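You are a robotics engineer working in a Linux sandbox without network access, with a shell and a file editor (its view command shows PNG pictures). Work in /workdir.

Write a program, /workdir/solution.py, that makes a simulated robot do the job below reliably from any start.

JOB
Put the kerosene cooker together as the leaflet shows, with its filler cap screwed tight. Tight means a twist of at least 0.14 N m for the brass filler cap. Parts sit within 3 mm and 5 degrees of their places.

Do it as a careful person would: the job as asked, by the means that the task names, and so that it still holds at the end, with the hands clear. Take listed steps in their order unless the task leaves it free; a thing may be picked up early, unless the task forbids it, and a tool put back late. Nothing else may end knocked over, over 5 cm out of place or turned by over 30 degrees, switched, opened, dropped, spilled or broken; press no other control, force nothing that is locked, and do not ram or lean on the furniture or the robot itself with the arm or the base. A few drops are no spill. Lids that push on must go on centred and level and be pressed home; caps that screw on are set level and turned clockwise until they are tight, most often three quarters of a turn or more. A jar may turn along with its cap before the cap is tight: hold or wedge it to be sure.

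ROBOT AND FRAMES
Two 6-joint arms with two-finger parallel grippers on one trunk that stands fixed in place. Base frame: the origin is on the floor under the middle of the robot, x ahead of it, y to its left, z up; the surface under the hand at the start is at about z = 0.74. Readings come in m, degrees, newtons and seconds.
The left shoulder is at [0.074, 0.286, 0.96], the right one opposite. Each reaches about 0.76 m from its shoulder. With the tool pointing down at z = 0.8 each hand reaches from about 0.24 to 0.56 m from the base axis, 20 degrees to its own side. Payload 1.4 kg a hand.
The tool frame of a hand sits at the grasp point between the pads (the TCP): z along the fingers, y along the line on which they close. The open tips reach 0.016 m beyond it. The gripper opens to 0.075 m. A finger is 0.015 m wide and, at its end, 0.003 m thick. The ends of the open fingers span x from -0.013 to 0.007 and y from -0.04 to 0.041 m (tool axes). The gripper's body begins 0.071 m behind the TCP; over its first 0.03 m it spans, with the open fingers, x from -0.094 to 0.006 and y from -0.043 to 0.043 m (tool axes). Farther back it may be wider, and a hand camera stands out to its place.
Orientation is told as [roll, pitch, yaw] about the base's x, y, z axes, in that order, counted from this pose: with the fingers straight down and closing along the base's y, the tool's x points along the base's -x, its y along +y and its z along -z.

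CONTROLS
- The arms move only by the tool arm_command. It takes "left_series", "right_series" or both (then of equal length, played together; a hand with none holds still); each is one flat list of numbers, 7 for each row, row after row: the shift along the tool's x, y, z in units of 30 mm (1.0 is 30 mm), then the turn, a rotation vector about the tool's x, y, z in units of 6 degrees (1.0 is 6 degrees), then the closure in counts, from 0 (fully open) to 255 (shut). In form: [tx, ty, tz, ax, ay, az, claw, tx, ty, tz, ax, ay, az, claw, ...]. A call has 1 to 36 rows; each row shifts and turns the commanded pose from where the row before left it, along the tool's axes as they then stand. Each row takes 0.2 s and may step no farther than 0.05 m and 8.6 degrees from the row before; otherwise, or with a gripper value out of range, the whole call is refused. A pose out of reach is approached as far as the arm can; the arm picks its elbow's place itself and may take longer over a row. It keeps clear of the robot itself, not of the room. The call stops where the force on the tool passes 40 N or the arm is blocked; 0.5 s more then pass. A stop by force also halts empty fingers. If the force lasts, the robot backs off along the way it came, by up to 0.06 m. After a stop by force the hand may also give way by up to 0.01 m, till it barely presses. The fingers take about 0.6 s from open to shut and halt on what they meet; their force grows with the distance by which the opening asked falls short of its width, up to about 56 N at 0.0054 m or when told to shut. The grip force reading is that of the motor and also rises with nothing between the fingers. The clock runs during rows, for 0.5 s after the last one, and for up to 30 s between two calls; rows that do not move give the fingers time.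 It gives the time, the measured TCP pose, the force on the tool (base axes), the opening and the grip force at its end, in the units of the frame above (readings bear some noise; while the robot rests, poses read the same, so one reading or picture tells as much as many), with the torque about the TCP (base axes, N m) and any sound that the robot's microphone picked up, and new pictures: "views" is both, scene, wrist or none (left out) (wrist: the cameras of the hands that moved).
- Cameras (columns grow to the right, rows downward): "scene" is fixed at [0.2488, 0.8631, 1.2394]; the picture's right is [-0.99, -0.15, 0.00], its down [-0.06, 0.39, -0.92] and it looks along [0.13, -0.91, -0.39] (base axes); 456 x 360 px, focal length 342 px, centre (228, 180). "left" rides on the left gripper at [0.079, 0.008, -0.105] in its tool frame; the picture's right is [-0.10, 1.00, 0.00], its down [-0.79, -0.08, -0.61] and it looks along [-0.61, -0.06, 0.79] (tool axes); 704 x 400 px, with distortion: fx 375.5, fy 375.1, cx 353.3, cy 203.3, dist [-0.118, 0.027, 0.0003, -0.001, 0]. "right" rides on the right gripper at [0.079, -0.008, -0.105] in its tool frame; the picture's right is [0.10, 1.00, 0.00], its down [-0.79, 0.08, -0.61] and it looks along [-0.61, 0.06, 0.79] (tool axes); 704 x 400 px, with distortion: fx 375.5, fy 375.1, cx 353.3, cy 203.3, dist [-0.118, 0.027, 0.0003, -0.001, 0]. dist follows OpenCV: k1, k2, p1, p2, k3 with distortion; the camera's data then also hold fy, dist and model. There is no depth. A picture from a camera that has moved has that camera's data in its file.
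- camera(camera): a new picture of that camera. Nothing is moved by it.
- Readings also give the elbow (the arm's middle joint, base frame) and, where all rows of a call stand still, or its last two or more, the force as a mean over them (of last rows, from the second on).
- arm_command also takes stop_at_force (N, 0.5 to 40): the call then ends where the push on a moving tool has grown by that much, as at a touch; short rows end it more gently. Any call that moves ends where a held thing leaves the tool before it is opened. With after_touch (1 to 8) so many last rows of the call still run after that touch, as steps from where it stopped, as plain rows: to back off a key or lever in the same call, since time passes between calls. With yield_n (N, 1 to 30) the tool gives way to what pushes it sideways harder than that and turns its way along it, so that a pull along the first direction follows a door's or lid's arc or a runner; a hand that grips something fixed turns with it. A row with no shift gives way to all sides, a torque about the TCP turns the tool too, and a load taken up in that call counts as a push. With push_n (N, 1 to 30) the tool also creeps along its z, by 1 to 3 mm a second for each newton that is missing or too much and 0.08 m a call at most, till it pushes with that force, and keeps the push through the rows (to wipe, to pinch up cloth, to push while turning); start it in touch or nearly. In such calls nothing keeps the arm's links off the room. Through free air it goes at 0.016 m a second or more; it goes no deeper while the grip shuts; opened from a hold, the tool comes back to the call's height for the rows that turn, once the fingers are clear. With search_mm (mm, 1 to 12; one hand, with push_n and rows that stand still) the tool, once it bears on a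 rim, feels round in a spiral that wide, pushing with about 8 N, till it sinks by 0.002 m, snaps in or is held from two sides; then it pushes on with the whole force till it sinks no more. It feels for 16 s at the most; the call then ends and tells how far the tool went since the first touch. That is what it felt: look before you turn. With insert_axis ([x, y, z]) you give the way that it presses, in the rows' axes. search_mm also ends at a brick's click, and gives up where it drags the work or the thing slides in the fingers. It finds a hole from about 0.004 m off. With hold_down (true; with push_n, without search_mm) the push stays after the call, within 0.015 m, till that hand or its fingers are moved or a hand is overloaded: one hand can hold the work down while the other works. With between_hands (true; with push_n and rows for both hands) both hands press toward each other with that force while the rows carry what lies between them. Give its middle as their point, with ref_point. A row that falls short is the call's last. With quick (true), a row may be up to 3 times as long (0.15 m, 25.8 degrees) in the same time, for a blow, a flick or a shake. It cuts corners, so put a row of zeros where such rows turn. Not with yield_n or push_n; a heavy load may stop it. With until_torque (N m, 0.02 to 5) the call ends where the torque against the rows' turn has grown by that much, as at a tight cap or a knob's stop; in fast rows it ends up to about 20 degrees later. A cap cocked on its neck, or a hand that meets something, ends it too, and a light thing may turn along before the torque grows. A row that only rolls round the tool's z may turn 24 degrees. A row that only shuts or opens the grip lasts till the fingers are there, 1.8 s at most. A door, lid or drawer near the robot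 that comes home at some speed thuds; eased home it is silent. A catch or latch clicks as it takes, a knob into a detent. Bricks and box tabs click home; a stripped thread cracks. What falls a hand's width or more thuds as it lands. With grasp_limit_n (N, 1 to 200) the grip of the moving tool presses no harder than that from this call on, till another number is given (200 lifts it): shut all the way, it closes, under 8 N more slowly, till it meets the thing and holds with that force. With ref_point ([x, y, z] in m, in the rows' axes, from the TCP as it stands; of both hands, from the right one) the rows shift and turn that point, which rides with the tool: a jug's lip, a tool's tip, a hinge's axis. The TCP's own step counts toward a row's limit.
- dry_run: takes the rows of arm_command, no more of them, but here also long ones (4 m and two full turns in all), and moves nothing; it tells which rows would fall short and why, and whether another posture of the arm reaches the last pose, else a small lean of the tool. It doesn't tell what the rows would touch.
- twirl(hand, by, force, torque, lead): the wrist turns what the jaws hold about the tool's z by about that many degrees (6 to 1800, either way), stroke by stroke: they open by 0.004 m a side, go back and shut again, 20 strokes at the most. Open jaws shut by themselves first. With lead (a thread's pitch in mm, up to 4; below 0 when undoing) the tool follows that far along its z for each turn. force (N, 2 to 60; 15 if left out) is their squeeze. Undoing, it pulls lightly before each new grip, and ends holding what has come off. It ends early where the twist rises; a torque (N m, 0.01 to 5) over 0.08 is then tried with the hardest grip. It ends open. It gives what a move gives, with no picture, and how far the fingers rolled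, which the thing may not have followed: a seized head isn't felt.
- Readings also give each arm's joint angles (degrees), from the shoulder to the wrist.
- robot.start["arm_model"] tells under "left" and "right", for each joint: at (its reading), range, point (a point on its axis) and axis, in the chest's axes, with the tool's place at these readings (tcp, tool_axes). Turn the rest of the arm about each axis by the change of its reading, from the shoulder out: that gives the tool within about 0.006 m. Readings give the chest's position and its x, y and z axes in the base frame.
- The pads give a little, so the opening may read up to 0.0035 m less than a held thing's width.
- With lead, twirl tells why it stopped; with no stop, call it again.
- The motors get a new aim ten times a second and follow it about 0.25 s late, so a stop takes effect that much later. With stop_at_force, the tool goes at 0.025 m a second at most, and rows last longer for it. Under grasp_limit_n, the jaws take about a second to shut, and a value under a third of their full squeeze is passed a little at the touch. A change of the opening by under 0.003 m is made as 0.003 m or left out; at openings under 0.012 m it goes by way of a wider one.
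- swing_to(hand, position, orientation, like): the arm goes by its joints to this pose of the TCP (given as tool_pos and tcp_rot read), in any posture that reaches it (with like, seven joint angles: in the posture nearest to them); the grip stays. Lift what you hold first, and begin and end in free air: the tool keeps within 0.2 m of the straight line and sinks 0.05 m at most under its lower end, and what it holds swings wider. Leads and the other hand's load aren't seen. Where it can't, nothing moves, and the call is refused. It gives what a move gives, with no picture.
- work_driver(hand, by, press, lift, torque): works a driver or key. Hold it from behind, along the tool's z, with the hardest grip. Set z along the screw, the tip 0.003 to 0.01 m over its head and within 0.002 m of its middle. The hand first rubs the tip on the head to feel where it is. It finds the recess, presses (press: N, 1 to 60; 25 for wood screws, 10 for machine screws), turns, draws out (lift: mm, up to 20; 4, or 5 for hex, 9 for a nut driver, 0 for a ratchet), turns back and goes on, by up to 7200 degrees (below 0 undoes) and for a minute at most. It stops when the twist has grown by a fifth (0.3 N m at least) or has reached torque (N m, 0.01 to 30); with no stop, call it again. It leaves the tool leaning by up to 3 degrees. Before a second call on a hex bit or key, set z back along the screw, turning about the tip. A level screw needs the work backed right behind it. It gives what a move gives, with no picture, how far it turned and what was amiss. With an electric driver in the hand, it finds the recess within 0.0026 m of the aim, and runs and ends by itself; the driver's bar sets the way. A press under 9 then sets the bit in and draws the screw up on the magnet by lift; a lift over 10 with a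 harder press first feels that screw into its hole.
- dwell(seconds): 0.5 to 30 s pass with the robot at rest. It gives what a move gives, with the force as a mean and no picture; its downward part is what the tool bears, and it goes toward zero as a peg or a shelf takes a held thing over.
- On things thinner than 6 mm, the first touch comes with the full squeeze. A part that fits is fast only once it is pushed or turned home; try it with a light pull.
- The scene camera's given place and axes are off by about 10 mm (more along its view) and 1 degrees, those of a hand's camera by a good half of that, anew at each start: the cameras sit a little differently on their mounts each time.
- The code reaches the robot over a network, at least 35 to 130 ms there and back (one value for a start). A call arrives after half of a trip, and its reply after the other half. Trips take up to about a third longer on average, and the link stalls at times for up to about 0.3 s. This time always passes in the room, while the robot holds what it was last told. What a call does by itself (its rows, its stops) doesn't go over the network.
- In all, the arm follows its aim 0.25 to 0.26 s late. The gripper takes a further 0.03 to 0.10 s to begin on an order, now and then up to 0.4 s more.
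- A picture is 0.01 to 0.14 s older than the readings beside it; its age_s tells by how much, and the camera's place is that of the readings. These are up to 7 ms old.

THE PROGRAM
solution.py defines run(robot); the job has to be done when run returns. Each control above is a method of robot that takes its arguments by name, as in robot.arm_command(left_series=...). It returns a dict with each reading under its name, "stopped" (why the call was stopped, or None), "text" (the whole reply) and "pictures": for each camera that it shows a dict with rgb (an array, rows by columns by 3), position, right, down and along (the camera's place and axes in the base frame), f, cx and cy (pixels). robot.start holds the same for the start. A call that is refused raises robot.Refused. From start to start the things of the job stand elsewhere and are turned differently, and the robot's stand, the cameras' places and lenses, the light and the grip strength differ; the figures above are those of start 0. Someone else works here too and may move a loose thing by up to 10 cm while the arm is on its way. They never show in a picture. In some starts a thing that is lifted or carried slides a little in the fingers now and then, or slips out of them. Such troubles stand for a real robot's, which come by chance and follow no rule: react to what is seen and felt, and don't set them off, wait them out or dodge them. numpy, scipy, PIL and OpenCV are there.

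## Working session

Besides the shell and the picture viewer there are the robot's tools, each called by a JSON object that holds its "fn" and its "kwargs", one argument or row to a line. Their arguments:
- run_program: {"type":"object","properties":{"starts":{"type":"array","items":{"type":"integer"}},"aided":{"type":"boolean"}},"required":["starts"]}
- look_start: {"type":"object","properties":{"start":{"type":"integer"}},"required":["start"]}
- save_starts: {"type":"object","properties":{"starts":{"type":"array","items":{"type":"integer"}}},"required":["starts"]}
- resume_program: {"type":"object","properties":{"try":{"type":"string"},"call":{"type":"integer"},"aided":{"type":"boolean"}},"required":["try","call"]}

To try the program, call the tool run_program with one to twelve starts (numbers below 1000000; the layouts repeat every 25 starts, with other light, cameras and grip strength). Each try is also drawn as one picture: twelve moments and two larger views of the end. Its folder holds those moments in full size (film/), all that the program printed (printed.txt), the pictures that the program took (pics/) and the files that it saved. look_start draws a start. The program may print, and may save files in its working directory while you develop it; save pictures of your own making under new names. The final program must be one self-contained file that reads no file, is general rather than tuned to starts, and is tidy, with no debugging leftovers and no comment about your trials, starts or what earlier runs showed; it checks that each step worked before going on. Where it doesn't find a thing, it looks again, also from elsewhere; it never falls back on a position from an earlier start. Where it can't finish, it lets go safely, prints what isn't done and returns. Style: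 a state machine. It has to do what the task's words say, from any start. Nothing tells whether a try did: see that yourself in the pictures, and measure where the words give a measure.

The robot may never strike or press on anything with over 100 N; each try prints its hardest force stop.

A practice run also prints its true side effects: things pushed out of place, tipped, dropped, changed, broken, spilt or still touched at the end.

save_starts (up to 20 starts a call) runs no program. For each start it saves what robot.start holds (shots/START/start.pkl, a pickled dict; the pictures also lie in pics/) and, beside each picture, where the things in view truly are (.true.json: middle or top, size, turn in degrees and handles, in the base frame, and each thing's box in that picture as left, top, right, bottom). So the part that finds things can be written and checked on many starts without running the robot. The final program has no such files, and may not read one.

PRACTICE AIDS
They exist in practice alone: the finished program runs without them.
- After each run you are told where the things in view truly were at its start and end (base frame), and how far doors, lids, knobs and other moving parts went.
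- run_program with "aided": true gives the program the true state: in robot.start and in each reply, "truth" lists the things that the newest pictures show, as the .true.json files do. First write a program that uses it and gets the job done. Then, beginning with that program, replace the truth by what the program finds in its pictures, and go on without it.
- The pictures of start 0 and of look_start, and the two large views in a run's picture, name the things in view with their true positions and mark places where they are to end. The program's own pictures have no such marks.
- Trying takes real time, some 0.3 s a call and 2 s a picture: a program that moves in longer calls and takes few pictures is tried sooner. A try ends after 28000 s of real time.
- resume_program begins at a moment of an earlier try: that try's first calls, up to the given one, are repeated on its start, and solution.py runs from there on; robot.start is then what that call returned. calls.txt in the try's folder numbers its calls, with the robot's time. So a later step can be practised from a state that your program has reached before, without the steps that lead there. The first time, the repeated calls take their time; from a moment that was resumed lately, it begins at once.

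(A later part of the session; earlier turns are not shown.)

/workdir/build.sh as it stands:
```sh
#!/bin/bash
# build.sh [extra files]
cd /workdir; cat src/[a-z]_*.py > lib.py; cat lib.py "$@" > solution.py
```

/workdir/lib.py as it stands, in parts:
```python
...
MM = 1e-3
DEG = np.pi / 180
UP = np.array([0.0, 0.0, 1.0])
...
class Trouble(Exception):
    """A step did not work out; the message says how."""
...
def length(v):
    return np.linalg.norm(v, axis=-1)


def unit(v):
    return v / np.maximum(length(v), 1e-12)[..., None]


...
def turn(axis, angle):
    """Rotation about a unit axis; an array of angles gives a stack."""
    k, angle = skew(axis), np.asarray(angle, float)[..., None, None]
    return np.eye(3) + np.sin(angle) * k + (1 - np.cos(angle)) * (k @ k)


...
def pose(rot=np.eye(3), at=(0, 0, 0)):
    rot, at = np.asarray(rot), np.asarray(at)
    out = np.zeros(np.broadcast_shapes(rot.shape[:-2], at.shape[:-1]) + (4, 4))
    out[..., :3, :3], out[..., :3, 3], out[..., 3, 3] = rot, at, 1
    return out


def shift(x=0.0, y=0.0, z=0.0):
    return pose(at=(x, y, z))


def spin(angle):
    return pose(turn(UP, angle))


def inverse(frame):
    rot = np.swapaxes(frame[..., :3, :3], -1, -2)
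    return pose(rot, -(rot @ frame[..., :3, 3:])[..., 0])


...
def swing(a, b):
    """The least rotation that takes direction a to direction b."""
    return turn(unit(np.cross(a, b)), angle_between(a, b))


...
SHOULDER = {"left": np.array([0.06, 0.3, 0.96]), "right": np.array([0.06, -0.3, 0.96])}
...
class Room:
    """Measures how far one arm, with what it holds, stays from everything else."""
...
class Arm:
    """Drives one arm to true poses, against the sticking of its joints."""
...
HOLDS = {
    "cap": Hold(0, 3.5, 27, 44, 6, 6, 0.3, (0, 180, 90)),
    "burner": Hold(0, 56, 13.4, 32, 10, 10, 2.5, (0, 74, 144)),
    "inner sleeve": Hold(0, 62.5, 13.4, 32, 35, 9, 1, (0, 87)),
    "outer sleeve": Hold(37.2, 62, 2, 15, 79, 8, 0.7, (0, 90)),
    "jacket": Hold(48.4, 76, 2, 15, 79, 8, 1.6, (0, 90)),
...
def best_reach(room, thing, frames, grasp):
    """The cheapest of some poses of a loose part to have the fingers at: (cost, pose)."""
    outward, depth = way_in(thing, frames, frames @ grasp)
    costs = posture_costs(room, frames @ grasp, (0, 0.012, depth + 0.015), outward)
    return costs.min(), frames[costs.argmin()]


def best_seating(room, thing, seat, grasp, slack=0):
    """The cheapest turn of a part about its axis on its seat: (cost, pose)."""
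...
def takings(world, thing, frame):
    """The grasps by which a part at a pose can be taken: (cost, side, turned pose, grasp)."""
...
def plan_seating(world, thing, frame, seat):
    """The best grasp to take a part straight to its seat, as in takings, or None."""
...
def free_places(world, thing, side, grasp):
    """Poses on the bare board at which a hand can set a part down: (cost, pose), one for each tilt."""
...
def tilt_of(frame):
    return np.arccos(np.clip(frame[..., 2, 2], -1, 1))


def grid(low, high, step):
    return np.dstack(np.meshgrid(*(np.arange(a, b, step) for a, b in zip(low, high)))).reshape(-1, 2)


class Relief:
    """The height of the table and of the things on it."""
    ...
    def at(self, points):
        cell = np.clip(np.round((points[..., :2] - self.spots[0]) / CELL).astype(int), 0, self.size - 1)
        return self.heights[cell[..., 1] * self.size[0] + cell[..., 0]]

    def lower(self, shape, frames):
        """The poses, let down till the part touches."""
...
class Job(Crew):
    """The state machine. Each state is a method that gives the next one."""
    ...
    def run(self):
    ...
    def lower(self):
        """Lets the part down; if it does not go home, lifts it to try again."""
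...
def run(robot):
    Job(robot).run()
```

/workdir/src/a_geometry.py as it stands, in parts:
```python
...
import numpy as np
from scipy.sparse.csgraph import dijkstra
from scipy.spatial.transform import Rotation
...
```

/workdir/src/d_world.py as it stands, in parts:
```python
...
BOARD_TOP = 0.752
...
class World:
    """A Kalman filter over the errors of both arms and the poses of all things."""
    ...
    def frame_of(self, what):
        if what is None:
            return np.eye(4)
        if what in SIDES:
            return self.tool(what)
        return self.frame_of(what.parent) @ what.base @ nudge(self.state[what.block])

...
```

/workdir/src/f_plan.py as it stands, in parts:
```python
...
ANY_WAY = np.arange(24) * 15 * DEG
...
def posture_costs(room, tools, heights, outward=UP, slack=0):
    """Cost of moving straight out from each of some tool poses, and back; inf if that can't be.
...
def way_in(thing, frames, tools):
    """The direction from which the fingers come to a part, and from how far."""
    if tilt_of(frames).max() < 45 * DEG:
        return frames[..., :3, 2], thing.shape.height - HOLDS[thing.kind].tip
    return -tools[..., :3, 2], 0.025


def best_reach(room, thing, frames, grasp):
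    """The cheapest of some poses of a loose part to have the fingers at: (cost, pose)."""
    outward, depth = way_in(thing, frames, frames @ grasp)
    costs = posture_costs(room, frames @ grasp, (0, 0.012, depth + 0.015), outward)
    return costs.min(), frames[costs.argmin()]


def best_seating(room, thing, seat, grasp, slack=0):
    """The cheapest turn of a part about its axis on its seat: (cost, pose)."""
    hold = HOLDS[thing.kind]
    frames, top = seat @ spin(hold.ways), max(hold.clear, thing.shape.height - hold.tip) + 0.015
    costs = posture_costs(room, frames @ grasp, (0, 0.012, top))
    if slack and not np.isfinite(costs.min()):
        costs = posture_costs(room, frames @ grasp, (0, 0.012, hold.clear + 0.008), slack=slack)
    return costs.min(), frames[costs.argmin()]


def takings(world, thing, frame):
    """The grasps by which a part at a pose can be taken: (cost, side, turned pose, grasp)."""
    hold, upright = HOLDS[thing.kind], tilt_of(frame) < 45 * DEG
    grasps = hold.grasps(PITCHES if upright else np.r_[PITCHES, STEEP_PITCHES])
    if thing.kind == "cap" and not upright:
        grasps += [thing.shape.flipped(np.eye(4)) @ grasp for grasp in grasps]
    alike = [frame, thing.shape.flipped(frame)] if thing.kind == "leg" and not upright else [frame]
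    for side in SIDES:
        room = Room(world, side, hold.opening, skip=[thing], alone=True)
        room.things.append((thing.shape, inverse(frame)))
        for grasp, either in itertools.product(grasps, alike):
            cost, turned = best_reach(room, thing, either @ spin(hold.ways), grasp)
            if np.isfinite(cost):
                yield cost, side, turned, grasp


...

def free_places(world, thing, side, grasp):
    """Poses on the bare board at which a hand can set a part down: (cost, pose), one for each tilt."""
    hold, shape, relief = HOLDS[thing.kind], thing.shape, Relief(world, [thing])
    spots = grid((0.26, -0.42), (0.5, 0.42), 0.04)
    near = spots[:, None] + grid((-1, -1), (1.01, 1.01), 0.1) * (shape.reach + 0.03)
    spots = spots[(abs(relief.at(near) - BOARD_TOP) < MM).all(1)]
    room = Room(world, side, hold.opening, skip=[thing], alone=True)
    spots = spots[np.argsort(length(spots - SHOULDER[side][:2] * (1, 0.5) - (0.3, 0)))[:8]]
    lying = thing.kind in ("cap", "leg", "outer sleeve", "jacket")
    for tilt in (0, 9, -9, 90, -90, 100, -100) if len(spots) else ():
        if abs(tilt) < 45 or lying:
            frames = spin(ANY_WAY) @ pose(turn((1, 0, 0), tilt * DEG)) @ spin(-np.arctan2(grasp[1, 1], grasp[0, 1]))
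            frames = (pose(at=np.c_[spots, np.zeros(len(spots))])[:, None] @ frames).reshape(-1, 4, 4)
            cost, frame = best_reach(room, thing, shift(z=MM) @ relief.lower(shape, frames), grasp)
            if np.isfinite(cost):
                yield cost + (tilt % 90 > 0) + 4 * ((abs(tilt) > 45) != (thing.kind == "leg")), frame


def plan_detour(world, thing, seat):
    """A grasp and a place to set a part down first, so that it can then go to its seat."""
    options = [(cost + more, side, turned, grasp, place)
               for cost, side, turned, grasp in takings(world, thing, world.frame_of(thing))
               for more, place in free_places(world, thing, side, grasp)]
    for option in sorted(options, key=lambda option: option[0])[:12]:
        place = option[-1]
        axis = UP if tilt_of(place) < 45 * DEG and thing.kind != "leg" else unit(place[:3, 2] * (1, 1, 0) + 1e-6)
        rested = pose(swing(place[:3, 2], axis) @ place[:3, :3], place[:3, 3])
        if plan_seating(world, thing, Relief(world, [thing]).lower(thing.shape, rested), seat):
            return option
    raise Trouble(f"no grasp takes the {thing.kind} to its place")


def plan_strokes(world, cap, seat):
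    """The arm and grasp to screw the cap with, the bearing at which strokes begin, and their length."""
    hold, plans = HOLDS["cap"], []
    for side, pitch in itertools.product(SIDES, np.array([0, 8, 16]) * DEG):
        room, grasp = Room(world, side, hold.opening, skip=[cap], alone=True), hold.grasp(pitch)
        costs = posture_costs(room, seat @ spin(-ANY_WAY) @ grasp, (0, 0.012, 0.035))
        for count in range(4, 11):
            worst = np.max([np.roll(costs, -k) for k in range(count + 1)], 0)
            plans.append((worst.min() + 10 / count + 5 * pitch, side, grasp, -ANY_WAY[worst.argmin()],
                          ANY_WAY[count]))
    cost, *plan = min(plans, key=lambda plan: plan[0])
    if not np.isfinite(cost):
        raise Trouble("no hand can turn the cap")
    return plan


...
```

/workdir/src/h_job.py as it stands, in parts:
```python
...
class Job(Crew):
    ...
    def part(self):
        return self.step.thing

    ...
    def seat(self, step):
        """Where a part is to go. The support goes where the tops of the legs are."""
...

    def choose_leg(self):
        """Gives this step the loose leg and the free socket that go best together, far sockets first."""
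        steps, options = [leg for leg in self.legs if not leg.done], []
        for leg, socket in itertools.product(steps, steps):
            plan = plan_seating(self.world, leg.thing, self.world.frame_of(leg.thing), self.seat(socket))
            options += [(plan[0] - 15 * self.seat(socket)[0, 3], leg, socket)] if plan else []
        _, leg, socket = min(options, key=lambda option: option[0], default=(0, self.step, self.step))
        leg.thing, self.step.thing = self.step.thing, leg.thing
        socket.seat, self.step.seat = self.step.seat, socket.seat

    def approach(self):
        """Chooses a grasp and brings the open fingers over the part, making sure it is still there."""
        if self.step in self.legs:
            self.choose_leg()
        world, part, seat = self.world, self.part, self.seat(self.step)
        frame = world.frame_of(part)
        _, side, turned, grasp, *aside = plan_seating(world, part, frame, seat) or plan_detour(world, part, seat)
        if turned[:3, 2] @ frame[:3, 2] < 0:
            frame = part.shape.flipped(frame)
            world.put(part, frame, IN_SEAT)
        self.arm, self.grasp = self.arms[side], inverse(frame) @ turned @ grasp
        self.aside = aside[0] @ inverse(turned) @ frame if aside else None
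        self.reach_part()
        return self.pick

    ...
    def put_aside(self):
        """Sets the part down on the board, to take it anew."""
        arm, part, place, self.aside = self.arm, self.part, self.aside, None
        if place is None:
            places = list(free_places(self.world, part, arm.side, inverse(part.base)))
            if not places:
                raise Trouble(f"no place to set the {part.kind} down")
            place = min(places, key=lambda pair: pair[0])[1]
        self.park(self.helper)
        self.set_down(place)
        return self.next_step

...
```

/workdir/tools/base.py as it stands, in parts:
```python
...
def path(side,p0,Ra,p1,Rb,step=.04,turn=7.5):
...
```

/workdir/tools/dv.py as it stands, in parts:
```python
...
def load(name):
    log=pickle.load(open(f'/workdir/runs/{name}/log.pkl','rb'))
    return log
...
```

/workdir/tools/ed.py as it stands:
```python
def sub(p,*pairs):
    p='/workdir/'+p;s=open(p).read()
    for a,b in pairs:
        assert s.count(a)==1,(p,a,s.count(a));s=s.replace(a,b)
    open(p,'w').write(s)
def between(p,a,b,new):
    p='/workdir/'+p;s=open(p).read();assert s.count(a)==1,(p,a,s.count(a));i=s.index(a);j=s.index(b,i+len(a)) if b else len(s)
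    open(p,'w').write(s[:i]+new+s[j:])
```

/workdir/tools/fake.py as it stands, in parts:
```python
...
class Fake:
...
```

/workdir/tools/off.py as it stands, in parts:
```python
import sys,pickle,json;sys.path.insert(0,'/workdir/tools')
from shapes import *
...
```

```bash
cd /workdir && export OMP_NUM_THREADS=1 && cat > /tmp/e1.py <<'E'
import sys;sys.path.insert(0,'/workdir/tools')
from ed import *
between('src/h_job.py','    def choose_leg(self):','    def approach(self):','''    def choose_leg(self):
        """Pairs the loose legs with the free sockets, and gives this step the pair that lies farthest."""
        steps, hopeless = [leg for leg in self.legs if not leg.done], 40
        plans = [[plan_seating(self.world, leg.thing, self.world.frame_of(leg.thing), self.seat(socket))
                  for socket in steps] for leg in steps]
        costs = np.array([[plan[0] if plan else hopeless for plan in row] for row in plans])
        pair = max(zip(*linear_sum_assignment(costs)),
                   key=lambda pair: self.seat(steps[pair[1]])[0, 3] - (costs[pair] == hopeless))
        leg, socket = steps[pair[0]], steps[pair[1]]
        leg.thing, self.step.thing = self.step.thing, leg.thing
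        socket.seat, self.step.seat = self.step.seat, socket.seat

''')
sub('src/a_geometry.py',('from scipy.sparse.csgraph','from scipy.optimize import linear_sum_assignment\nfrom scipy.sparse.csgraph'))
E
cat tools/ed.py; python3 /tmp/e1.py; sed -n '/def choose_leg/,/def reach_part/p' src/h_job.py | head -30; ./build.sh tools/hook.py; cd tools; (python3 fake.py 0 2 3 4 5 6 7 8 9 10 > /tmp/f1.txt 2>&1 &  python3 fake.py 11 12 13 14 15 16 17 18 19 > /tmp/f2.txt 2>&1; wait); cat /tmp/f1.txt /tmp/f2.txt | grep -v "^The cooker\|^c[0-9]"
```

```text
def sub(p,*pairs):
    p='/workdir/'+p;s=open(p).read()
    for a,b in pairs:
        assert s.count(a)==1,(p,a,s.count(a));s=s.replace(a,b)
    open(p,'w').write(s)
def between(p,a,b,new):
    p='/workdir/'+p;s=open(p).read();assert s.count(a)==1,(p,a,s.count(a));i=s.index(a);j=s.index(b,i+len(a)) if b else len(s)
    open(p,'w').write(s[:i]+new+s[j:])
    def choose_leg(self):
        """Pairs the loose legs with the free sockets, and gives this step the pair that lies farthest."""
        steps, hopeless = [leg for leg in self.legs if not leg.done], 40
        plans = [[plan_seating(self.world, leg.thing, self.world.frame_of(leg.thing), self.seat(socket))
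                  for socket in steps] for leg in steps]
        costs = np.array([[plan[0] if plan else hopeless for plan in row] for row in plans])
        pair = max(zip(*linear_sum_assignment(costs)),
                   key=lambda pair: self.seat(steps[pair[1]])[0, 3] - (costs[pair] == hopeless))
        leg, socket = steps[pair[0]], steps[pair[1]]
        leg.thing, self.step.thing = self.step.thing, leg.thing
        socket.seat, self.step.seat = self.step.seat, socket.seat

    def approach(self):
        """Chooses a grasp and brings the open fingers over the part, making sure it is still there."""
        if self.step in self.legs:
            self.choose_leg()
        world, part, seat = self.world, self.part, self.seat(self.step)
        frame = world.frame_of(part)
        _, side, turned, grasp, *aside = plan_seating(world, part, frame, seat) or plan_detour(world, part, seat)
        if turned[:3, 2] @ frame[:3, 2] < 0:
            frame = part.shape.flipped(frame)
            world.put(part, frame, IN_SEAT)
        self.arm, self.grasp = self.arms[side], inverse(frame) @ turned @ grasp
        self.aside = aside[0] @ inverse(turned) @ frame if aside else None
        self.reach_part()
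        return self.pick

    def reach_part(self):
== 0
cap:r0 bur:r10 inn:l28 out:l36 jac:l36 leg:r20 leg:r28 leg:r20 leg:r10 sup:r20 cpu 29
== 2
cap:r10 bur:l10 inn:l20 out:l28 jac:l28 leg:l52 leg:r28 leg:r20 leg:r28 sup:r28 cpu 31
== 3
cap:r10 bur:l28 inn:l28 out:l36 jac:l36 leg:r10 leg:r20 leg:r10 leg:r10 sup:r20 cpu 32
== 4
cap:r10 bur:l10 inn:l20 out:l20 jac:l20 leg:l44 leg:r36 leg:r36 leg:r20 sup:l28 cpu 29
== 5
cap:r10 bur:l10 inn:l20 out:l28 jac:l28 leg:r36 leg:r28 leg:r20 leg:r28 sup:r28 cpu 29
== 6
cap:l10 bur:l20 inn:l20 out:l28 jac:l28 leg:r44 leg:l52 leg:r20 leg:r36 sup:r36 cpu 26
== 7
cap:l36 bur:l10 inn:l20 out:l28 jac:l28 leg:l44 leg:r44 leg:r44 leg:r28 sup:r44 cpu 23
== 8
cap:r0 bur:r20 inn:l36 out:l44 jac:l44 leg:r36 leg:r28 leg:r10 leg:r20 sup:r20 cpu 23
== 9
cap:l10 bur:l20 inn:l20 out:l28 jac:l28 leg:l44 leg:r44 leg:r28 leg:r44 sup:l44 cpu 21
== 10
cap:r36 bur:l20 inn:l28 out:l28 jac:l28 leg:l52 leg:r44 leg:r44 leg:r28 sup:r44 cpu 24
== 11
cap:r0 bur:r10 inn:l36 out:l36 jac:r28 leg:r28 leg:r20 leg:r20 leg:r10 sup:r20 cpu 28
== 12
cap:r0 bur:r10 inn:r20 out:l44 jac:r28 leg:r20 leg:r28 leg:r10 leg:r10 sup:r20 cpu 28
== 13
cap:r0 bur:r10 inn:l28 out:l36 jac:r28 leg:r20 leg:r28 leg:r10 leg:r20 sup:r20 cpu 35
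== 14
cap:r20 bur:l20 inn:l20 out:l28 jac:l28 leg:r44 leg:l52 leg:r28 leg:r36 sup:r44 cpu 24
== 15
cap:r20 bur:l20 inn:l20 out:l28 jac:l28 leg:l52 leg:r44 leg:r36 leg:r28 sup:l36 cpu 25
== 16
missing board
cap:r0 bur:r10 inn:l28 out:l36 jac:l36 leg:r36 leg:r20 leg:r10 leg:r20 sup:r28 cpu 29
== 17
cap:r20 bur:l20 inn:l28 out:l28 jac:l36 leg:r36 leg:l60 leg:r20 leg:r28 sup:r28 cpu 26
== 18
cap:l36 bur:l20 inn:l20 out:l28 jac:l28 leg:l52 leg:r44 leg:r28 leg:r44 sup:r44 cpu 22
== 19
cap:r36 bur:l20 inn:l20 out:l28 jac:l28 leg:l44 leg:r44 leg:r28 leg:r44 sup:r44 cpu 23
```

```bash
cd /workdir && export OMP_NUM_THREADS=1 && grep -n "linear_sum" src/*.py && cat > tools/p1.py <<'E'
import sys;sys.path.insert(0,'/workdir/tools')
import fake,numpy as np
from fake import S
np.set_printoptions(precision=1,suppress=True,linewidth=200)
_cl=S.Job.choose_leg
def cl(c):
    steps=[l for l in c.legs if not l.done]
    if len(steps)==4:
        print('sockets',[tuple(np.round(c.seat(s)[:2,3]*1e3)) for s in steps])
        for l in steps:
            P=[S.plan_seating(c.world,l.thing,c.world.frame_of(l.thing),c.seat(s)) for s in steps]
            print(' leg',c.world.frame_of(l.thing)[:2,3]*1e3,['%s%.0f:%.1f'%(p[1][0],np.arcsin(p[3][2,0])/S.DEG,p[0]) if p else None for p in P])
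    return _cl(c)
S.Job.choose_leg=cl
S.World.observe=fake.observe;S.Arm.effort=lambda *a:0;S.World.fit_fingers=lambda *a:1;S.Job.survey=fake.seeded;S.Job.seek=fake.seek;S.World.lose=fake.lose;S.experiment=fake.experiment;S.Job.pick=fake.pick
S.pickle=type('p',(),dict(dump=lambda *a:0))
for st in sys.argv[1:]:
    fake.R=fake.Fake(int(st));fake.out=[];print('==',st);S.run(fake.R);print(*fake.out)
E
cd tools; timeout 280 python3 p1.py 2 17 18 2>&1 | sed 's/np.float64//g' | grep -v "^The cooker\|^c[0-9]"
```

```text
src/a_geometry.py:13:from scipy.optimize import linear_sum_assignment
src/h_job.py:367:        pair = max(zip(*linear_sum_assignment(costs)),
== 2
sockets [((497.0), (-12.0)), ((497.0), (98.0)), ((387.0), (98.0)), ((387.0), (-12.0))]
 leg [ 296. -301.] ['r-28:3.3', 'l-52:6.1', 'r-28:3.0', 'r-20:1.8']
 leg [ 366. -301.] ['r-28:3.1', 'r-44:6.9', 'r-28:2.8', 'r-20:1.8']
 leg [ 436. -302.] ['r-28:3.1', 'r-44:7.4', 'r-28:2.8', 'r-20:1.8']
 leg [ 506. -302.] ['r-28:3.1', 'r-44:7.3', 'r-28:2.8', 'r-20:1.8']
cap:r10 bur:l10 inn:l20 out:l28 jac:l28 leg:l52 leg:r28 leg:r20 leg:r28 sup:r28
== 17
sockets [((542.0), (-40.0)), ((540.0), (70.0)), ((430.0), (68.0)), ((432.0), (-42.0))]
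 leg [ 345. -333.] ['r-36:3.6', 'l-60:7.9', 'r-28:3.0', 'r-20:1.8']
 leg [ 415. -332.] ['r-36:3.6', 'r-44:9.4', 'r-28:3.0', 'r-20:1.8']
 leg [ 485. -331.] ['r-36:3.6', 'r-44:9.7', 'r-28:3.0', 'r-20:1.8']
 leg [ 555. -330.] ['r-36:3.6', 'r-44:9.7', 'r-28:3.0', 'r-20:1.8']
cap:r20 bur:l20 inn:l28 out:l28 jac:l36 leg:r36 leg:l60 leg:r20 leg:r28 sup:r28
== 18
sockets [((552.0), (18.0)), ((552.0), (128.0)), ((442.0), (128.0)), ((442.0), (18.0))]
 leg [ 355. -274.] ['r-44:4.7', 'l-52:6.1', 'r-44:4.6', 'r-28:2.6']
 leg [ 425. -273.] ['r-44:4.7', 'l-60:7.6', 'r-44:4.6', 'r-28:2.6']
 leg [ 495. -272.] ['r-44:5.0', None, 'r-44:4.9', 'r-28:2.6']
 leg [ 565. -272.] ['r-44:5.0', None, 'r-44:4.9', 'r-28:2.6']
cap:l36 bur:l20 inn:l20 out:l28 jac:l28 leg:l52 leg:r44 leg:r28 leg:r44 sup:r44
```

```bash
cd /workdir && export OMP_NUM_THREADS=1 && cat > tools/p2.py <<'E'
import sys;sys.path.insert(0,'/workdir/tools')
import fake,numpy as np,time
from fake import S
np.set_printoptions(precision=1,suppress=True,linewidth=200)
def pd(world,thing,seat):
    t=time.time()
    T=list(S.takings(world,thing,world.frame_of(thing)));print('cap at',world.frame_of(thing)[:3,3]*1e3,S.tilt_of(world.frame_of(thing))/S.DEG,len(T),time.time()-t)
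    for cost,side,turned,grasp in T:
        P=list(S.free_places(world,thing,side,grasp))
        o=[]
        for more,place in P:
            axis = S.UP if S.tilt_of(place) < 45 * S.DEG else S.unit(place[:3, 2] * (1, 1, 0) + 1e-6)
            rested = S.pose(S.swing(place[:3, 2], axis) @ place[:3, :3], place[:3, 3])
            p=S.plan_seating(world, thing, S.Relief(world, [thing]).lower(thing.shape, rested), seat)
            o.append('t%.0f c%.1f at%s -> %s'%(S.tilt_of(place)/S.DEG,more,place[:3,3]*1e3,p and '%.1f %s'%p[:2]))
        print(' %.1f'%cost,side,'toolz in part',grasp[:3,2]*10,o)
    raise SystemExit
S.plan_detour=pd
S.World.observe=fake.observe;S.Arm.effort=lambda *a:0;S.World.fit_fingers=lambda *a:1;S.Job.survey=fake.seeded;S.Job.seek=fake.seek;S.World.lose=fake.lose;S.experiment=fake.experiment;S.Job.pick=fake.pick
S.pickle=type('p',(),dict(dump=lambda *a:0))
for st in sys.argv[1:]:
    fake.R=fake.Fake(int(st));fake.out=[];print('==',st);S.run(fake.R);print(*fake.out)
E
cd tools; timeout 280 python3 p2.py 1 2>&1 | cut -c1-330; cat ../shots/1/pics/000_scene.true.json | python3 -c "
import json,sys
for t in json.load(sys.stdin)['things']: print(t['name'],t['centre'],t.get('size'),t['tilt'],t['yaw'])"
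```

```text
== 1
cap at [ 498. -443.  760.] 180.0 9 0.14075231552124023
 1.2 right toolz in part [-0.   1.7  9.8] []
 0.3 right toolz in part [ 0.  0. 10.] []
 0.1 right toolz in part [ 0.  -1.7  9.8] []
 0.1 right toolz in part [ 0.  -3.4  9.4] []
 0.1 right toolz in part [ 0.  -4.7  8.8] []
 0.1 right toolz in part [ 0.  -5.9  8.1] []
 0.4 right toolz in part [ 0.  -6.9  7.2] ['t100 c5.5 at[ 340.  -180.   767.9] -> None']
 1.8 right toolz in part [-0.   5.9  8.1] ['t100 c5.4 at[ 380.  -100.   767.9] -> None']
 1.5 right toolz in part [-0.   3.4  9.4] []
c2 p0 t5 cpu3 []
teal kerosene tank [0.519, -0.013, 0.787] [0.19, 0.19, 0.071] 0 -91.0
wick burner [0.392, 0.23, 0.791] [0.104, 0.104, 0.078] 0 109.0
capped inner sleeve [0.339, 0.355, 0.791] [0.054, 0.054, 0.078] 0 19.0
pierced outer sleeve [0.538, 0.363, 0.789] [0.077, 0.077, 0.074] 0 -173.0
red heat jacket [0.533, 0.209, 0.797] [0.099, 0.099, 0.09] 0 -90.0
cooker leg [0.339, -0.32, 0.827] [0.013, 0.013, 0.147] 0 -90.0
cooker leg [0.409, -0.32, 0.827] [0.013, 0.013, 0.147] 0 -90.0
cooker leg [0.479, -0.321, 0.827] [0.013, 0.013, 0.147] 0 -90.0
cooker leg [0.549, -0.321, 0.827] [0.013, 0.013, 0.147] 0 -90.0
black pan support [0.571, -0.22, 0.765] [0.152, 0.152, 0.026] 0 87.0
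brass filler cap [0.498, -0.443, 0.75] [0.027, 0.027, 0.02] 180 -146.0
cream work board [0.446, 0.024, 0.754] [0.86, 0.34, 0.028] 0 -90.0
```

{"fn": "look_start", "kwargs": {
  "start": 1
}}

```text
clock: 0.0
left_tool_pos: [0.2821, 0.4296, 0.99]
left_tcp_rot: [0.6, 0.7, 0.1]
left_contact_force: [0.4, 0.1, -0.9]
left_moment: [0.0, 0.0, 0.03]
left_width: 0.075
left_grip_force: 0.1
left_joint angles: [-25.5, 5.5, 0.0, 96.7, 78.2, 90.9, -25.5]
left_elbow: [0.1008, 0.3202, 1.2232]
right_tool_pos: [0.287, -0.1712, 0.9916]
right_tcp_rot: [0.5, -0.1, 0.0]
right_contact_force: [0.1, -0.6, 0.4]
right_moment: [-0.01, -0.01, -0.01]
right_width: 0.075
right_grip_force: 0.2
right_joint angles: [25.2, 5.8, 0.0, 95.8, 78.1, 89.6, 25.2]
right_elbow: [0.102, -0.2798, 1.223]
chest position: [0.0, 0.0, 0.9599]
chest axes: [[1.0, 0.0, 0.0], [0.0, 1.0, 0.0], [0.0, 0.0, 1.0]]
pictures: runs/019_start1/pics/000_scene.png, runs/019_start1/pics/000_right.png, runs/019_start1/pics/000_left.png
```

View /workdir/runs/019_start1/pics/000_scene.png

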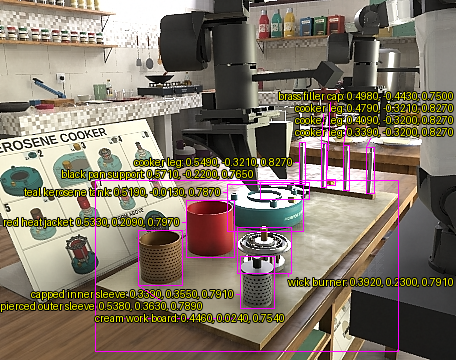

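```bash
cd /workdir && export OMP_NUM_THREADS=1 && cat > tools/p3.py <<'E'
import sys;sys.path.insert(0,'/workdir/tools')
import fake,numpy as np,time
from fake import S
D=S.DEG
np.set_printoptions(precision=1,suppress=True,linewidth=200)
def pd(world,thing,seat):
    hold=S.HOLDS['cap']
    for side in S.SIDES:
        room=S.Room(world,side,hold.opening,skip=[thing],alone=True)
        print(side,'seat',{p:round(float(S.best_seating(room,thing,seat,hold.grasp(p*D))[0]),1) for p in(-52,-44,-36,-20,0,20,36,44,52,60,70,80)})
    rel=S.Relief(world,[thing])
    for xy in((.30,-.18),(.34,-.18),(.38,-.1),(.42,-.2),(.32,-.02),(.32,.1)):
      for side in S.SIDES:
        room=S.Room(world,side,hold.opening,skip=[thing],alone=True)
        F=rel.lower(thing.shape,S.shift(*xy)@S.spin(S.ANY_WAY)@S.pose(S.turn((1,0,0),90*D)))
        o={}
        for p in(-60,-52,-44,-36,44,52,60,70,80):
            c=[S.best_reach(room,thing,f@S.spin(S.ANY_WAY),hold.grasp(p*D))[0] for f in F]
            if np.isfinite(min(c)): o[p]=(round(float(min(c)),1),int(np.isfinite(c).sum()))
        print(xy,side,o)
    raise SystemExit
S.plan_detour=pd
S.World.observe=fake.observe;S.Arm.effort=lambda *a:0;S.World.fit_fingers=lambda *a:1;S.Job.survey=fake.seeded;S.Job.seek=fake.seek;S.World.lose=fake.lose;S.experiment=fake.experiment;S.Job.pick=fake.pick
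S.pickle=type('p',(),dict(dump=lambda *a:0))
for st in sys.argv[1:]:
    fake.R=fake.Fake(int(st));fake.out=[];print('==',st);S.run(fake.R);print(*fake.out)
E
cd tools; timeout 280 python3 p3.py 1 2>&1 | cut -c1-330; grep -h "cap" ../shots/*/pics/000_scene.true.json >/dev/null; python3 - <<'E'
import json,glob
for s in range(20):
    for c in('scene','left','right'):
        T=[t for t in json.load(open(f'/workdir/shots/{s}/pics/000_{c}.true.json'))['things'] if 'filler' in t['name']]
        if T: print(s,T[0]['centre'],T[0]['tilt'],end=' | ');break
E
```

```text
== 1
left seat {-52: 2.4, -44: 2.1, -36: 1.7, -20: 1.3, 0: 1.7, 20: 0.0, 36: 0.0, 44: 0.0, 52: 0.0, 60: 0.0, 70: 0.1, 80: inf}
right seat {-52: 2.4, -44: 1.7, -36: 1.4, -20: 1.1, 0: 1.1, 20: 0.0, 36: 0.0, 44: 0.0, 52: 0.0, 60: 0.0, 70: 0.1, 80: inf}
(0.3, -0.18) left {-60: (1.1, 6), -52: (1.3, 5), -44: (1.5, 2), 52: (4.1, 2), 60: (1.8, 2), 70: (1.8, 1), 80: (2.1, 2)}
(0.3, -0.18) right {-60: (1.5, 3), -52: (2.2, 3), -44: (3.0, 2), 52: (1.5, 7), 60: (0.3, 12), 70: (0.2, 14), 80: (0.2, 17)}
(0.34, -0.18) left {-60: (1.1, 6), -52: (1.3, 5), -44: (1.4, 2), 70: (3.1, 2), 80: (4.1, 2)}
(0.34, -0.18) right {-60: (1.3, 6), -52: (1.6, 5), -44: (2.5, 3), 52: (1.6, 5), 60: (0.4, 7), 70: (0.2, 13), 80: (0.2, 16)}
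(0.38, -0.1) left {-60: (1.1, 9), -52: (1.3, 9), -44: (1.4, 5), 52: (5.7, 2), 60: (1.8, 2), 70: (1.6, 2), 80: (1.5, 2)}
(0.38, -0.1) right {-60: (1.1, 13), -52: (1.3, 13), -44: (1.4, 6), 52: (2.1, 8), 60: (0.8, 8), 70: (0.6, 9), 80: (0.5, 10)}
(0.42, -0.2) left {-60: (1.7, 4), -52: (1.3, 5), -44: (2.1, 2)}
(0.42, -0.2) right {-60: (1.1, 8), -52: (1.3, 8), -44: (1.4, 3), 52: (2.5, 2), 60: (1.4, 2), 70: (1.0, 4), 80: (0.2, 12)}
(0.32, -0.02) left {-60: (1.1, 8), -52: (1.3, 7), -44: (1.5, 1), 52: (2.8, 2), 60: (1.6, 3), 70: (0.7, 6), 80: (0.4, 11)}
(0.32, -0.02) right {-60: (1.1, 8), -52: (1.4, 8), -44: (1.5, 1), 52: (2.6, 3), 60: (0.8, 4), 70: (0.5, 9), 80: (0.2, 12)}
(0.32, 0.1) left {-60: (1.3, 5), -52: (1.6, 4), -44: (2.2, 1), 52: (1.9, 2), 60: (0.6, 5), 70: (0.3, 11), 80: (0.2, 13)}
(0.32, 0.1) right {-60: (1.1, 6), -52: (1.3, 5), -44: (1.4, 1), 70: (1.5, 4), 80: (1.0, 7)}
c2 p0 t5 cpu8 []
0 [0.356, -0.239, 0.762] 0 | 1 [0.498, -0.443, 0.75] 180 | 2 [0.527, -0.369, 0.762] 0 | 3 [0.32, 0.099, 0.762] 0 | 4 [0.24, -0.306, 0.762] 0 | 5 [0.329, -0.138, 0.762] 0 | 6 [0.307, -0.132, 0.762] 0 | 7 [0.401, -0.183, 0.762] 0 | 8 [0.284, -0.187, 0.762] 0 | 9 [0.32, -0.134, 0.762] 0 | 10 [0.414, -0.33, 0.762] 0 | 11 [0.231, -0.503, 0.762] 0 | 12 [0.251, -0.158, 0.762] 0 | 13 [0.429, -0.464, 0.762] 0 | 14 [0.394, -0.208, 0.762] 0 | 15 [0.338, -0.155, 0.762] 0 | 16 [0.258, -0.033, 0.762] 0 | 17 [0.444, -0.397, 0.762] 0 | 18 [0.275, -0.115, 0.755] 31 | 19 [0.558, -0.319, 0.762] 0 | 
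```

```bash
cd /workdir && export OMP_NUM_THREADS=1 && cat > /tmp/e2.py <<'E'
import sys;sys.path.insert(0,'/workdir/tools')
from ed import *
between('src/f_plan.py','def best_reach(','def best_seating(','''def reach_costs(room, thing, frames, grasp):
    """The cost of having the fingers at a loose part, for each of some poses of it."""
    outward, depth = way_in(thing, frames, frames @ grasp)
    return posture_costs(room, frames @ grasp, (0, 0.012, depth + 0.015), outward)


''')
sub('src/f_plan.py',('''            cost, turned = best_reach(room, thing, either @ spin(hold.ways), grasp)
            if np.isfinite(cost):
                yield cost, side, turned, grasp
''','''            frames = either @ spin(hold.ways)
            costs = reach_costs(room, thing, frames, grasp)
            if np.isfinite(costs.min()):
                yield costs.min(), side, frames[costs.argmin()], grasp
'''))
between('src/f_plan.py','def free_places(','def plan_strokes(','''def free_places(world, thing, side, grasp):
    """Poses on the bare board at which a hand can set a part down, standing or lying: (cost, pose)."""
    hold, shape, relief = HOLDS[thing.kind], thing.shape, Relief(world, [thing])
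    spots = grid((0.26, -0.42), (0.5, 0.42), 0.04)
    near = spots[:, None] + grid((-1, -1), (1.01, 1.01), 0.1) * (shape.reach + 0.03)
    spots = spots[(abs(relief.at(near) - BOARD_TOP) < MM).all(1)]
    spots = spots[np.argsort(length(spots - SHOULDER[side][:2] * (1, 0.5) - (0.3, 0)))[:8]]
    room = Room(world, side, hold.opening, skip=[thing], alone=True)
    tilts = (0, 9, -9) + (90, -90, 100, -100) * (thing.kind in ("cap", "leg", "outer sleeve", "jacket"))
    for tilt in tilts if len(spots) else ():
        lying = abs(tilt) > 45
        lean = pose(turn((1, 0, 0), tilt * DEG)) @ spin(-np.arctan2(grasp[1, 1], grasp[0, 1]))
        frames = pose(at=np.c_[spots, np.zeros(len(spots))]) @ spin(ANY_WAY)[:, None] @ lean
        frames = shift(z=MM) @ relief.lower(shape, frames.reshape(-1, 4, 4))
        costs = reach_costs(room, thing, frames, grasp) + (tilt % 90 > 0) + 4 * (lying != (thing.kind == "leg"))
        for sector in np.array_split(np.arange(len(frames)), 12 if lying else 1):
            best = sector[costs[sector].argmin()]
            if np.isfinite(costs[best]):
                yield costs[best], frames[best]


def onward_cost(world, thing, place, seat):
    """The cost of taking a part to its seat after it has come to rest at a place."""
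    stands = tilt_of(place) < 45 * DEG and thing.kind != "leg"
    axis = UP if stands else unit(place[:3, 2] * (1, 1, 0) + 1e-6)
    rested = pose(swing(place[:3, 2], axis) @ place[:3, :3], place[:3, 3])
    plan = plan_seating(world, thing, Relief(world, [thing]).lower(thing.shape, rested), seat)
    return plan[0] if plan else np.inf


def best_stopover(world, thing, seat, options):
    """Of options that begin with a cost and end with a place, one from which a part gets to its seat."""
    options = sorted(options, key=lambda option: option[0])[:100]
    totals = ((option[0] + onward_cost(world, thing, option[-1], seat), option) for option in options)
    good = list(itertools.islice((pair for pair in totals if np.isfinite(pair[0])), 8))
    return min(good, key=lambda pair: pair[0], default=(0, None))[1]


def plan_detour(world, thing, seat):
    """A grasp and a place to set a part down first, so that it can then go to its seat."""
    option = best_stopover(world, thing, seat, [
        (cost + more, side, turned, grasp, place)
        for cost, side, turned, grasp in takings(world, thing, world.frame_of(thing))
        for more, place in free_places(world, thing, side, grasp)])
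    if option is None:
        raise Trouble(f"no grasp takes the {thing.kind} to its place")
    return option


''')
sub('src/h_job.py',('''            places = list(free_places(self.world, part, arm.side, inverse(part.base)))
            if not places:
                raise Trouble(f"no place to set the {part.kind} down")
            place = min(places, key=lambda pair: pair[0])[1]
''','''            places = list(free_places(self.world, part, arm.side, inverse(part.base)))
            if not places:
                raise Trouble(f"no place to set the {part.kind} down")
            _, place = (best_stopover(self.world, part, self.seat(self.step), places)
                        or min(places, key=lambda pair: pair[0]))
'''))
E
python3 /tmp/e2.py; ./build.sh tools/hook.py; cd tools; timeout 500 python3 fake.py 1 2>&1; grep -v "^  p" dev.txt | head -12 | cut -c1-150
```

```text
== 1
  set at [ 340.  -100.   766.9] 99.99804558989239
The cooker is assembled, its cap tight.
c444 p137 t908 cpu33 []
cap:r136 cap:r60 bur:l28 inn:l36 out:l44 jac:l44 leg:l60 leg:r36 leg:r36 leg:r20 sup:r36 cpu 33
approach [cap] c2 t5 cpu1 left q[ 33.7  -8.4 107.   66.5  92.2   8.4]
pick [cap] c9 t23 cpu8 right q[-23.3  37.6 120.  -18.5  71.6 -20.5]
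put_aside [cap] c14 t30 cpu8 right q[-23.3  32.3 119.4 -12.7  71.6 -20.5]
approach [cap] c22 t52 cpu8 right q[ 58.9  47.4  93.5  58.2 120.6 -55.9]
pick [cap] c30 t74 cpu8 right q[ 13.   43.2 108.2  38.4  61.2  70.5]
carry_over [cap] c35 t81 cpu8 right q[ 13.   38.6 107.6  43.6  61.2  70.5]
align [cap] c43 t98 cpu10 right q[ 34.4  23.9 130.4 -34.5  81.5  -4.6]
lower [cap] c46 t102 cpu10 right q[ 34.4  24.6 130.6 -35.5  81.5  -4.6]
release [cap] c51 t111 cpu10 right q[ 34.4  26.6 131.  -37.8  81.5  -4.6]
check [cap] c54 t117 cpu10 right q[ 34.3  20.7 129.5 -30.4  81.5  -4.6]
take_cap [cap] c56 t117 cpu10 right q[ 34.3  20.7 129.5 -30.4  81.5  -4.6]
  strokes right pitch 8 first -255 span 135
```

{"fn": "run_program", "kwargs": {
  "starts": [0,1,2,18,17,10,6,14,19,12],
  "aided": true
}}

```text
start 0: the simulator could not run this start; take another

start 1: the simulator could not run this start; take another

start 2: the simulator could not run this start; take another

start 18: the simulator could not run this start; take another

start 17: the program ran to its end; ended at 1896 s after 720 calls; force stops 0; side effects: none; picture: runs/020_start17/film.png
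truly, at the start (base frame, m): teal kerosene tank middle [0.486, 0.014, 0.787], turned -89.0 degrees; wick burner middle [0.352, 0.325, 0.791], turned -125.0 degrees; capped inner sleeve middle [0.329, 0.001, 0.791], turned 90.0 degrees; pierced outer sleeve middle [0.572, 0.318, 0.789], turned 28.0 degrees; red heat jacket middle [0.529, 0.199, 0.797], turned -89.0 degrees; cooker leg middle [0.345, -0.333, 0.827], turned -89.0 degrees; cooker leg middle [0.415, -0.332, 0.827], turned -89.0 degrees; cooker leg middle [0.485, -0.331, 0.827], turned -89.0 degrees; cooker leg middle [0.555, -0.33, 0.827], turned -89.0 degrees; black pan support middle [0.57, -0.197, 0.765], turned -75.0 degrees; brass filler cap middle [0.444, -0.397, 0.762], turned -177.0 degrees
truly, at the end (base frame, m): teal kerosene tank middle [0.486, 0.015, 0.787], turned -90.0 degrees; wick burner middle [0.486, 0.015, 0.846], turned -154.0 degrees; capped inner sleeve middle [0.486, 0.016, 0.89], turned 105.0 degrees; pierced outer sleeve middle [0.486, 0.015, 0.888], turned -18.0 degrees; red heat jacket middle [0.485, 0.016, 0.896], turned -99.0 degrees; cooker leg middle [0.542, 0.07, 0.882], turned -79.0 degrees; cooker leg middle [0.43, -0.039, 0.882], turned -57.0 degrees; cooker leg middle [0.54, -0.04, 0.882], turned -57.0 degrees; cooker leg middle [0.431, 0.071, 0.882], turned -34.0 degrees; black pan support middle [0.486, 0.015, 0.954], turned -91.0 degrees; brass filler cap middle [0.41, 0.016, 0.822], turned -46.0 degrees
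The cooker is assembled, its cap tight.
c720 p216 t1896 cpu252 ['BH649']

start 10: the simulator could not run this start; take another

start 6: the simulator could not run this start; take another

start 14: the simulator could not run this start; take another

start 19: the simulator could not run this start; take another

start 12: the simulator could not run this start; take another
```

```bash
cd /workdir && ls -la runs | tail -14; for d in runs/020_*; do echo $d $(ls $d | tr '\n' ' '); done; free -m; df -h /workdir /tmp | cat; du -sh runs; ps aux --sort=-rss | head -5 | cut -c1-200; grep -B3 -A3 BEHIND runs/020_start17/dev.txt | cut -c1-420
```

```text
drwxr-xr-x  4 agent agent 4096 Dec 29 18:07 018_start3
drwxr-xr-x  4 agent agent 4096 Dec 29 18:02 018_start4
drwxr-xr-x  4 agent agent 4096 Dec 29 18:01 018_start7
drwxr-xr-x  3 agent agent 4096 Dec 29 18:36 019_start1
drwxr-xr-x  4 agent agent 4096 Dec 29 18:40 020_start0
drwxr-xr-x  4 agent agent 4096 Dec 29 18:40 020_start1
drwxr-xr-x  4 agent agent 4096 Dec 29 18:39 020_start10
drwxr-xr-x  4 agent agent 4096 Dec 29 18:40 020_start12
drwxr-xr-x  4 agent agent 4096 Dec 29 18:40 020_start14
drwxr-xr-x  4 agent agent 4096 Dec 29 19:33 020_start17
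drwxr-xr-x  4 agent agent 4096 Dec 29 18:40 020_start18
drwxr-xr-x  4 agent agent 4096 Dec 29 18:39 020_start19
drwxr-xr-x  4 agent agent 4096 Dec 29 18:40 020_start2
drwxr-xr-x  4 agent agent 4096 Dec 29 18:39 020_start6
runs/020_start0 dev.txt pics printed.txt solution.py
runs/020_start1 dev.txt pics printed.txt solution.py
runs/020_start10 dev.txt pics printed.txt solution.py
runs/020_start12 dev.txt pics printed.txt solution.py
runs/020_start14 dev.txt pics printed.txt solution.py
runs/020_start17 calls.txt dev.txt film film.png log.pkl pics printed.txt solution.py
runs/020_start18 dev.txt pics printed.txt solution.py
runs/020_start19 dev.txt pics printed.txt solution.py
runs/020_start2 dev.txt pics printed.txt solution.py
runs/020_start6 dev.txt pics printed.txt solution.py
               total        used        free      shared  buff/cache   available
Mem:            3984         324        3648          13         236        3660
Swap:              0           0           0
Filesystem      Size  Used Avail Use% Mounted on
/dev/vda        252G  6.1G   76G   8% /
/dev/vda        252G  6.1G   76G   8% /
3.4G	runs
USER       PID %CPU %MEM    VSZ   RSS TTY      STAT START   TIME COMMAND
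root         1  0.4  0.3  66176 13756 ?        S<Ll 12:29   1:48 /process_api --firecracker-init --addr 0.0.0.0:2024 --max-ws-buffer-size 32768 --block-local-connections --log-vsock-port 5002 --contro
agent    26459  0.0  0.1   7112  4232 ?        R    19:35   0:00 ps aux --sort=-rss
agent    26419  0.0  0.0   6320  3524 ?        S    19:35   0:00 bash /dev/fd/3
  p185 c644 r w41.7 t45 b43 c38 SUP45  | true [212.  84.  13.] tilt 0 yaw -75.0 err [-0.1  2.2 -0.8] est tilt 0.1
  p186 c648 r w28.6 t43 b45 c36 b34 l14 l24 SUP45  | true [210.  79.  37.] tilt 1 yaw -75.0 err [-0.5  3.1 -0.7] est tilt 0.7
carry_over [support] c648 t1721 cpu229 right q[ 10.4  39.   98.4  19.8  61.5 -43.6]
  BEHIND 649 right aim [ 25.   30.6  69.7  23.3  87.8 -22.7] at [ 25.1  29.4  73.8  22.7  87.1 -23.5] tcp [ 581.8  -66.  1023.7] F [-0.9, 0.0, -5.1] clock: 1725.0 left_tool_pos: [0.2716, 0.442, 1.0012] left_tcp_rot: [0.3, -14.9, 24.5] left_contact_force: [0.6, 0.5, 0.3] left_moment: [0.01, 0.0, -0.03] left_width: 0.0 left_grip_force: 44.2 left_joi
  p187 c652 r w28.6 b78 o52 j51 l44 SUP44 off 6.8 64.5 3.5 | true [ -2.   7. 268.] tilt 3 yaw -91.0 err [-0.4  0.3 -0.5] est tilt 3.5
  p188 c658 l w0.0 t54 b41 b49 o28 j57 l40 l40 l42 SUP42 off 0.4 22.3 0.3 | true [ -2.   1. 225.] tilt 0 yaw -90.0 err [1.5 0.9 0.3] est tilt 0.3
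align [support] c658 t1747 cpu231 right q[42.8 34.2 63.1 48.3 87.3 -0.9]
```

```bash
cd /workdir && for d in runs/020_*; do echo "$d pics $(ls $d/pics | wc -l) | $(tail -1 $d/dev.txt | cut -c1-90) | $(cat $d/printed.txt | tail -2 | cut -c1-200) | $(stat -c %y $d/dev.txt | cut -c12-19) last pic $(ls -t --time-style=+%T -l $d/pics | sed -n 2p | awk '{print $6}')"; done; du -sh runs/020_start17/* ; dmesg 2>/dev/null | tail -5
```

```text
runs/020_start0 pics 30 |   p11 c39 r w0.0    |  | 18:40:52 last pic 00:00:00
runs/020_start1 pics 30 |   p11 c39 r w0.0    |  | 18:41:22 last pic 00:00:00
runs/020_start10 pics 30 | seek [cap] c40 t58 cpu67 left q[ 33.4  -8.1 106.7  67.   91.9   8.7] cap |  | 18:50:55 last pic 00:00:00
runs/020_start12 pics 30 |   p11 c39 r w0.0    |  | 18:40:54 last pic 00:00:00
runs/020_start14 pics 30 |   p11 c39 r w0.0    |  | 18:40:54 last pic 00:00:00
runs/020_start17 pics 438 | finish [support] c719 t1890 cpu252 right q[ 33.5   1.6  96.1  52.9  86.9 -30.3] | The cooker is assembled, its cap tight.
c720 p216 t1896 cpu252 ['BH649'] | 19:32:51 last pic 00:00:00
runs/020_start18 pics 30 |   p11 c39 r w0.0    |  | 18:41:23 last pic 00:00:00
runs/020_start19 pics 30 | seek [cap] c40 t55 cpu72 left q[ 34.   -8.3 107.1  66.7  92.1   9. ] support |  | 18:50:48 last pic 00:00:00
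runs/020_start2 pics 30 |   p11 c39 r w0.0    |  | 18:40:53 last pic 00:00:00
runs/020_start6 pics 30 | seek [cap] c40 t60 cpu70 left q[ 33.6  -7.7 106.7  66.9  92.    9. ] cap |  | 18:50:58 last pic 00:00:00
20K	runs/020_start17/calls.txt
40K	runs/020_start17/dev.txt
2.5M	runs/020_start17/film
1.4M	runs/020_start17/film.png
111M	runs/020_start17/log.pkl
90M	runs/020_start17/pics
4.0K	runs/020_start17/printed.txt
116K	runs/020_start17/solution.py
```

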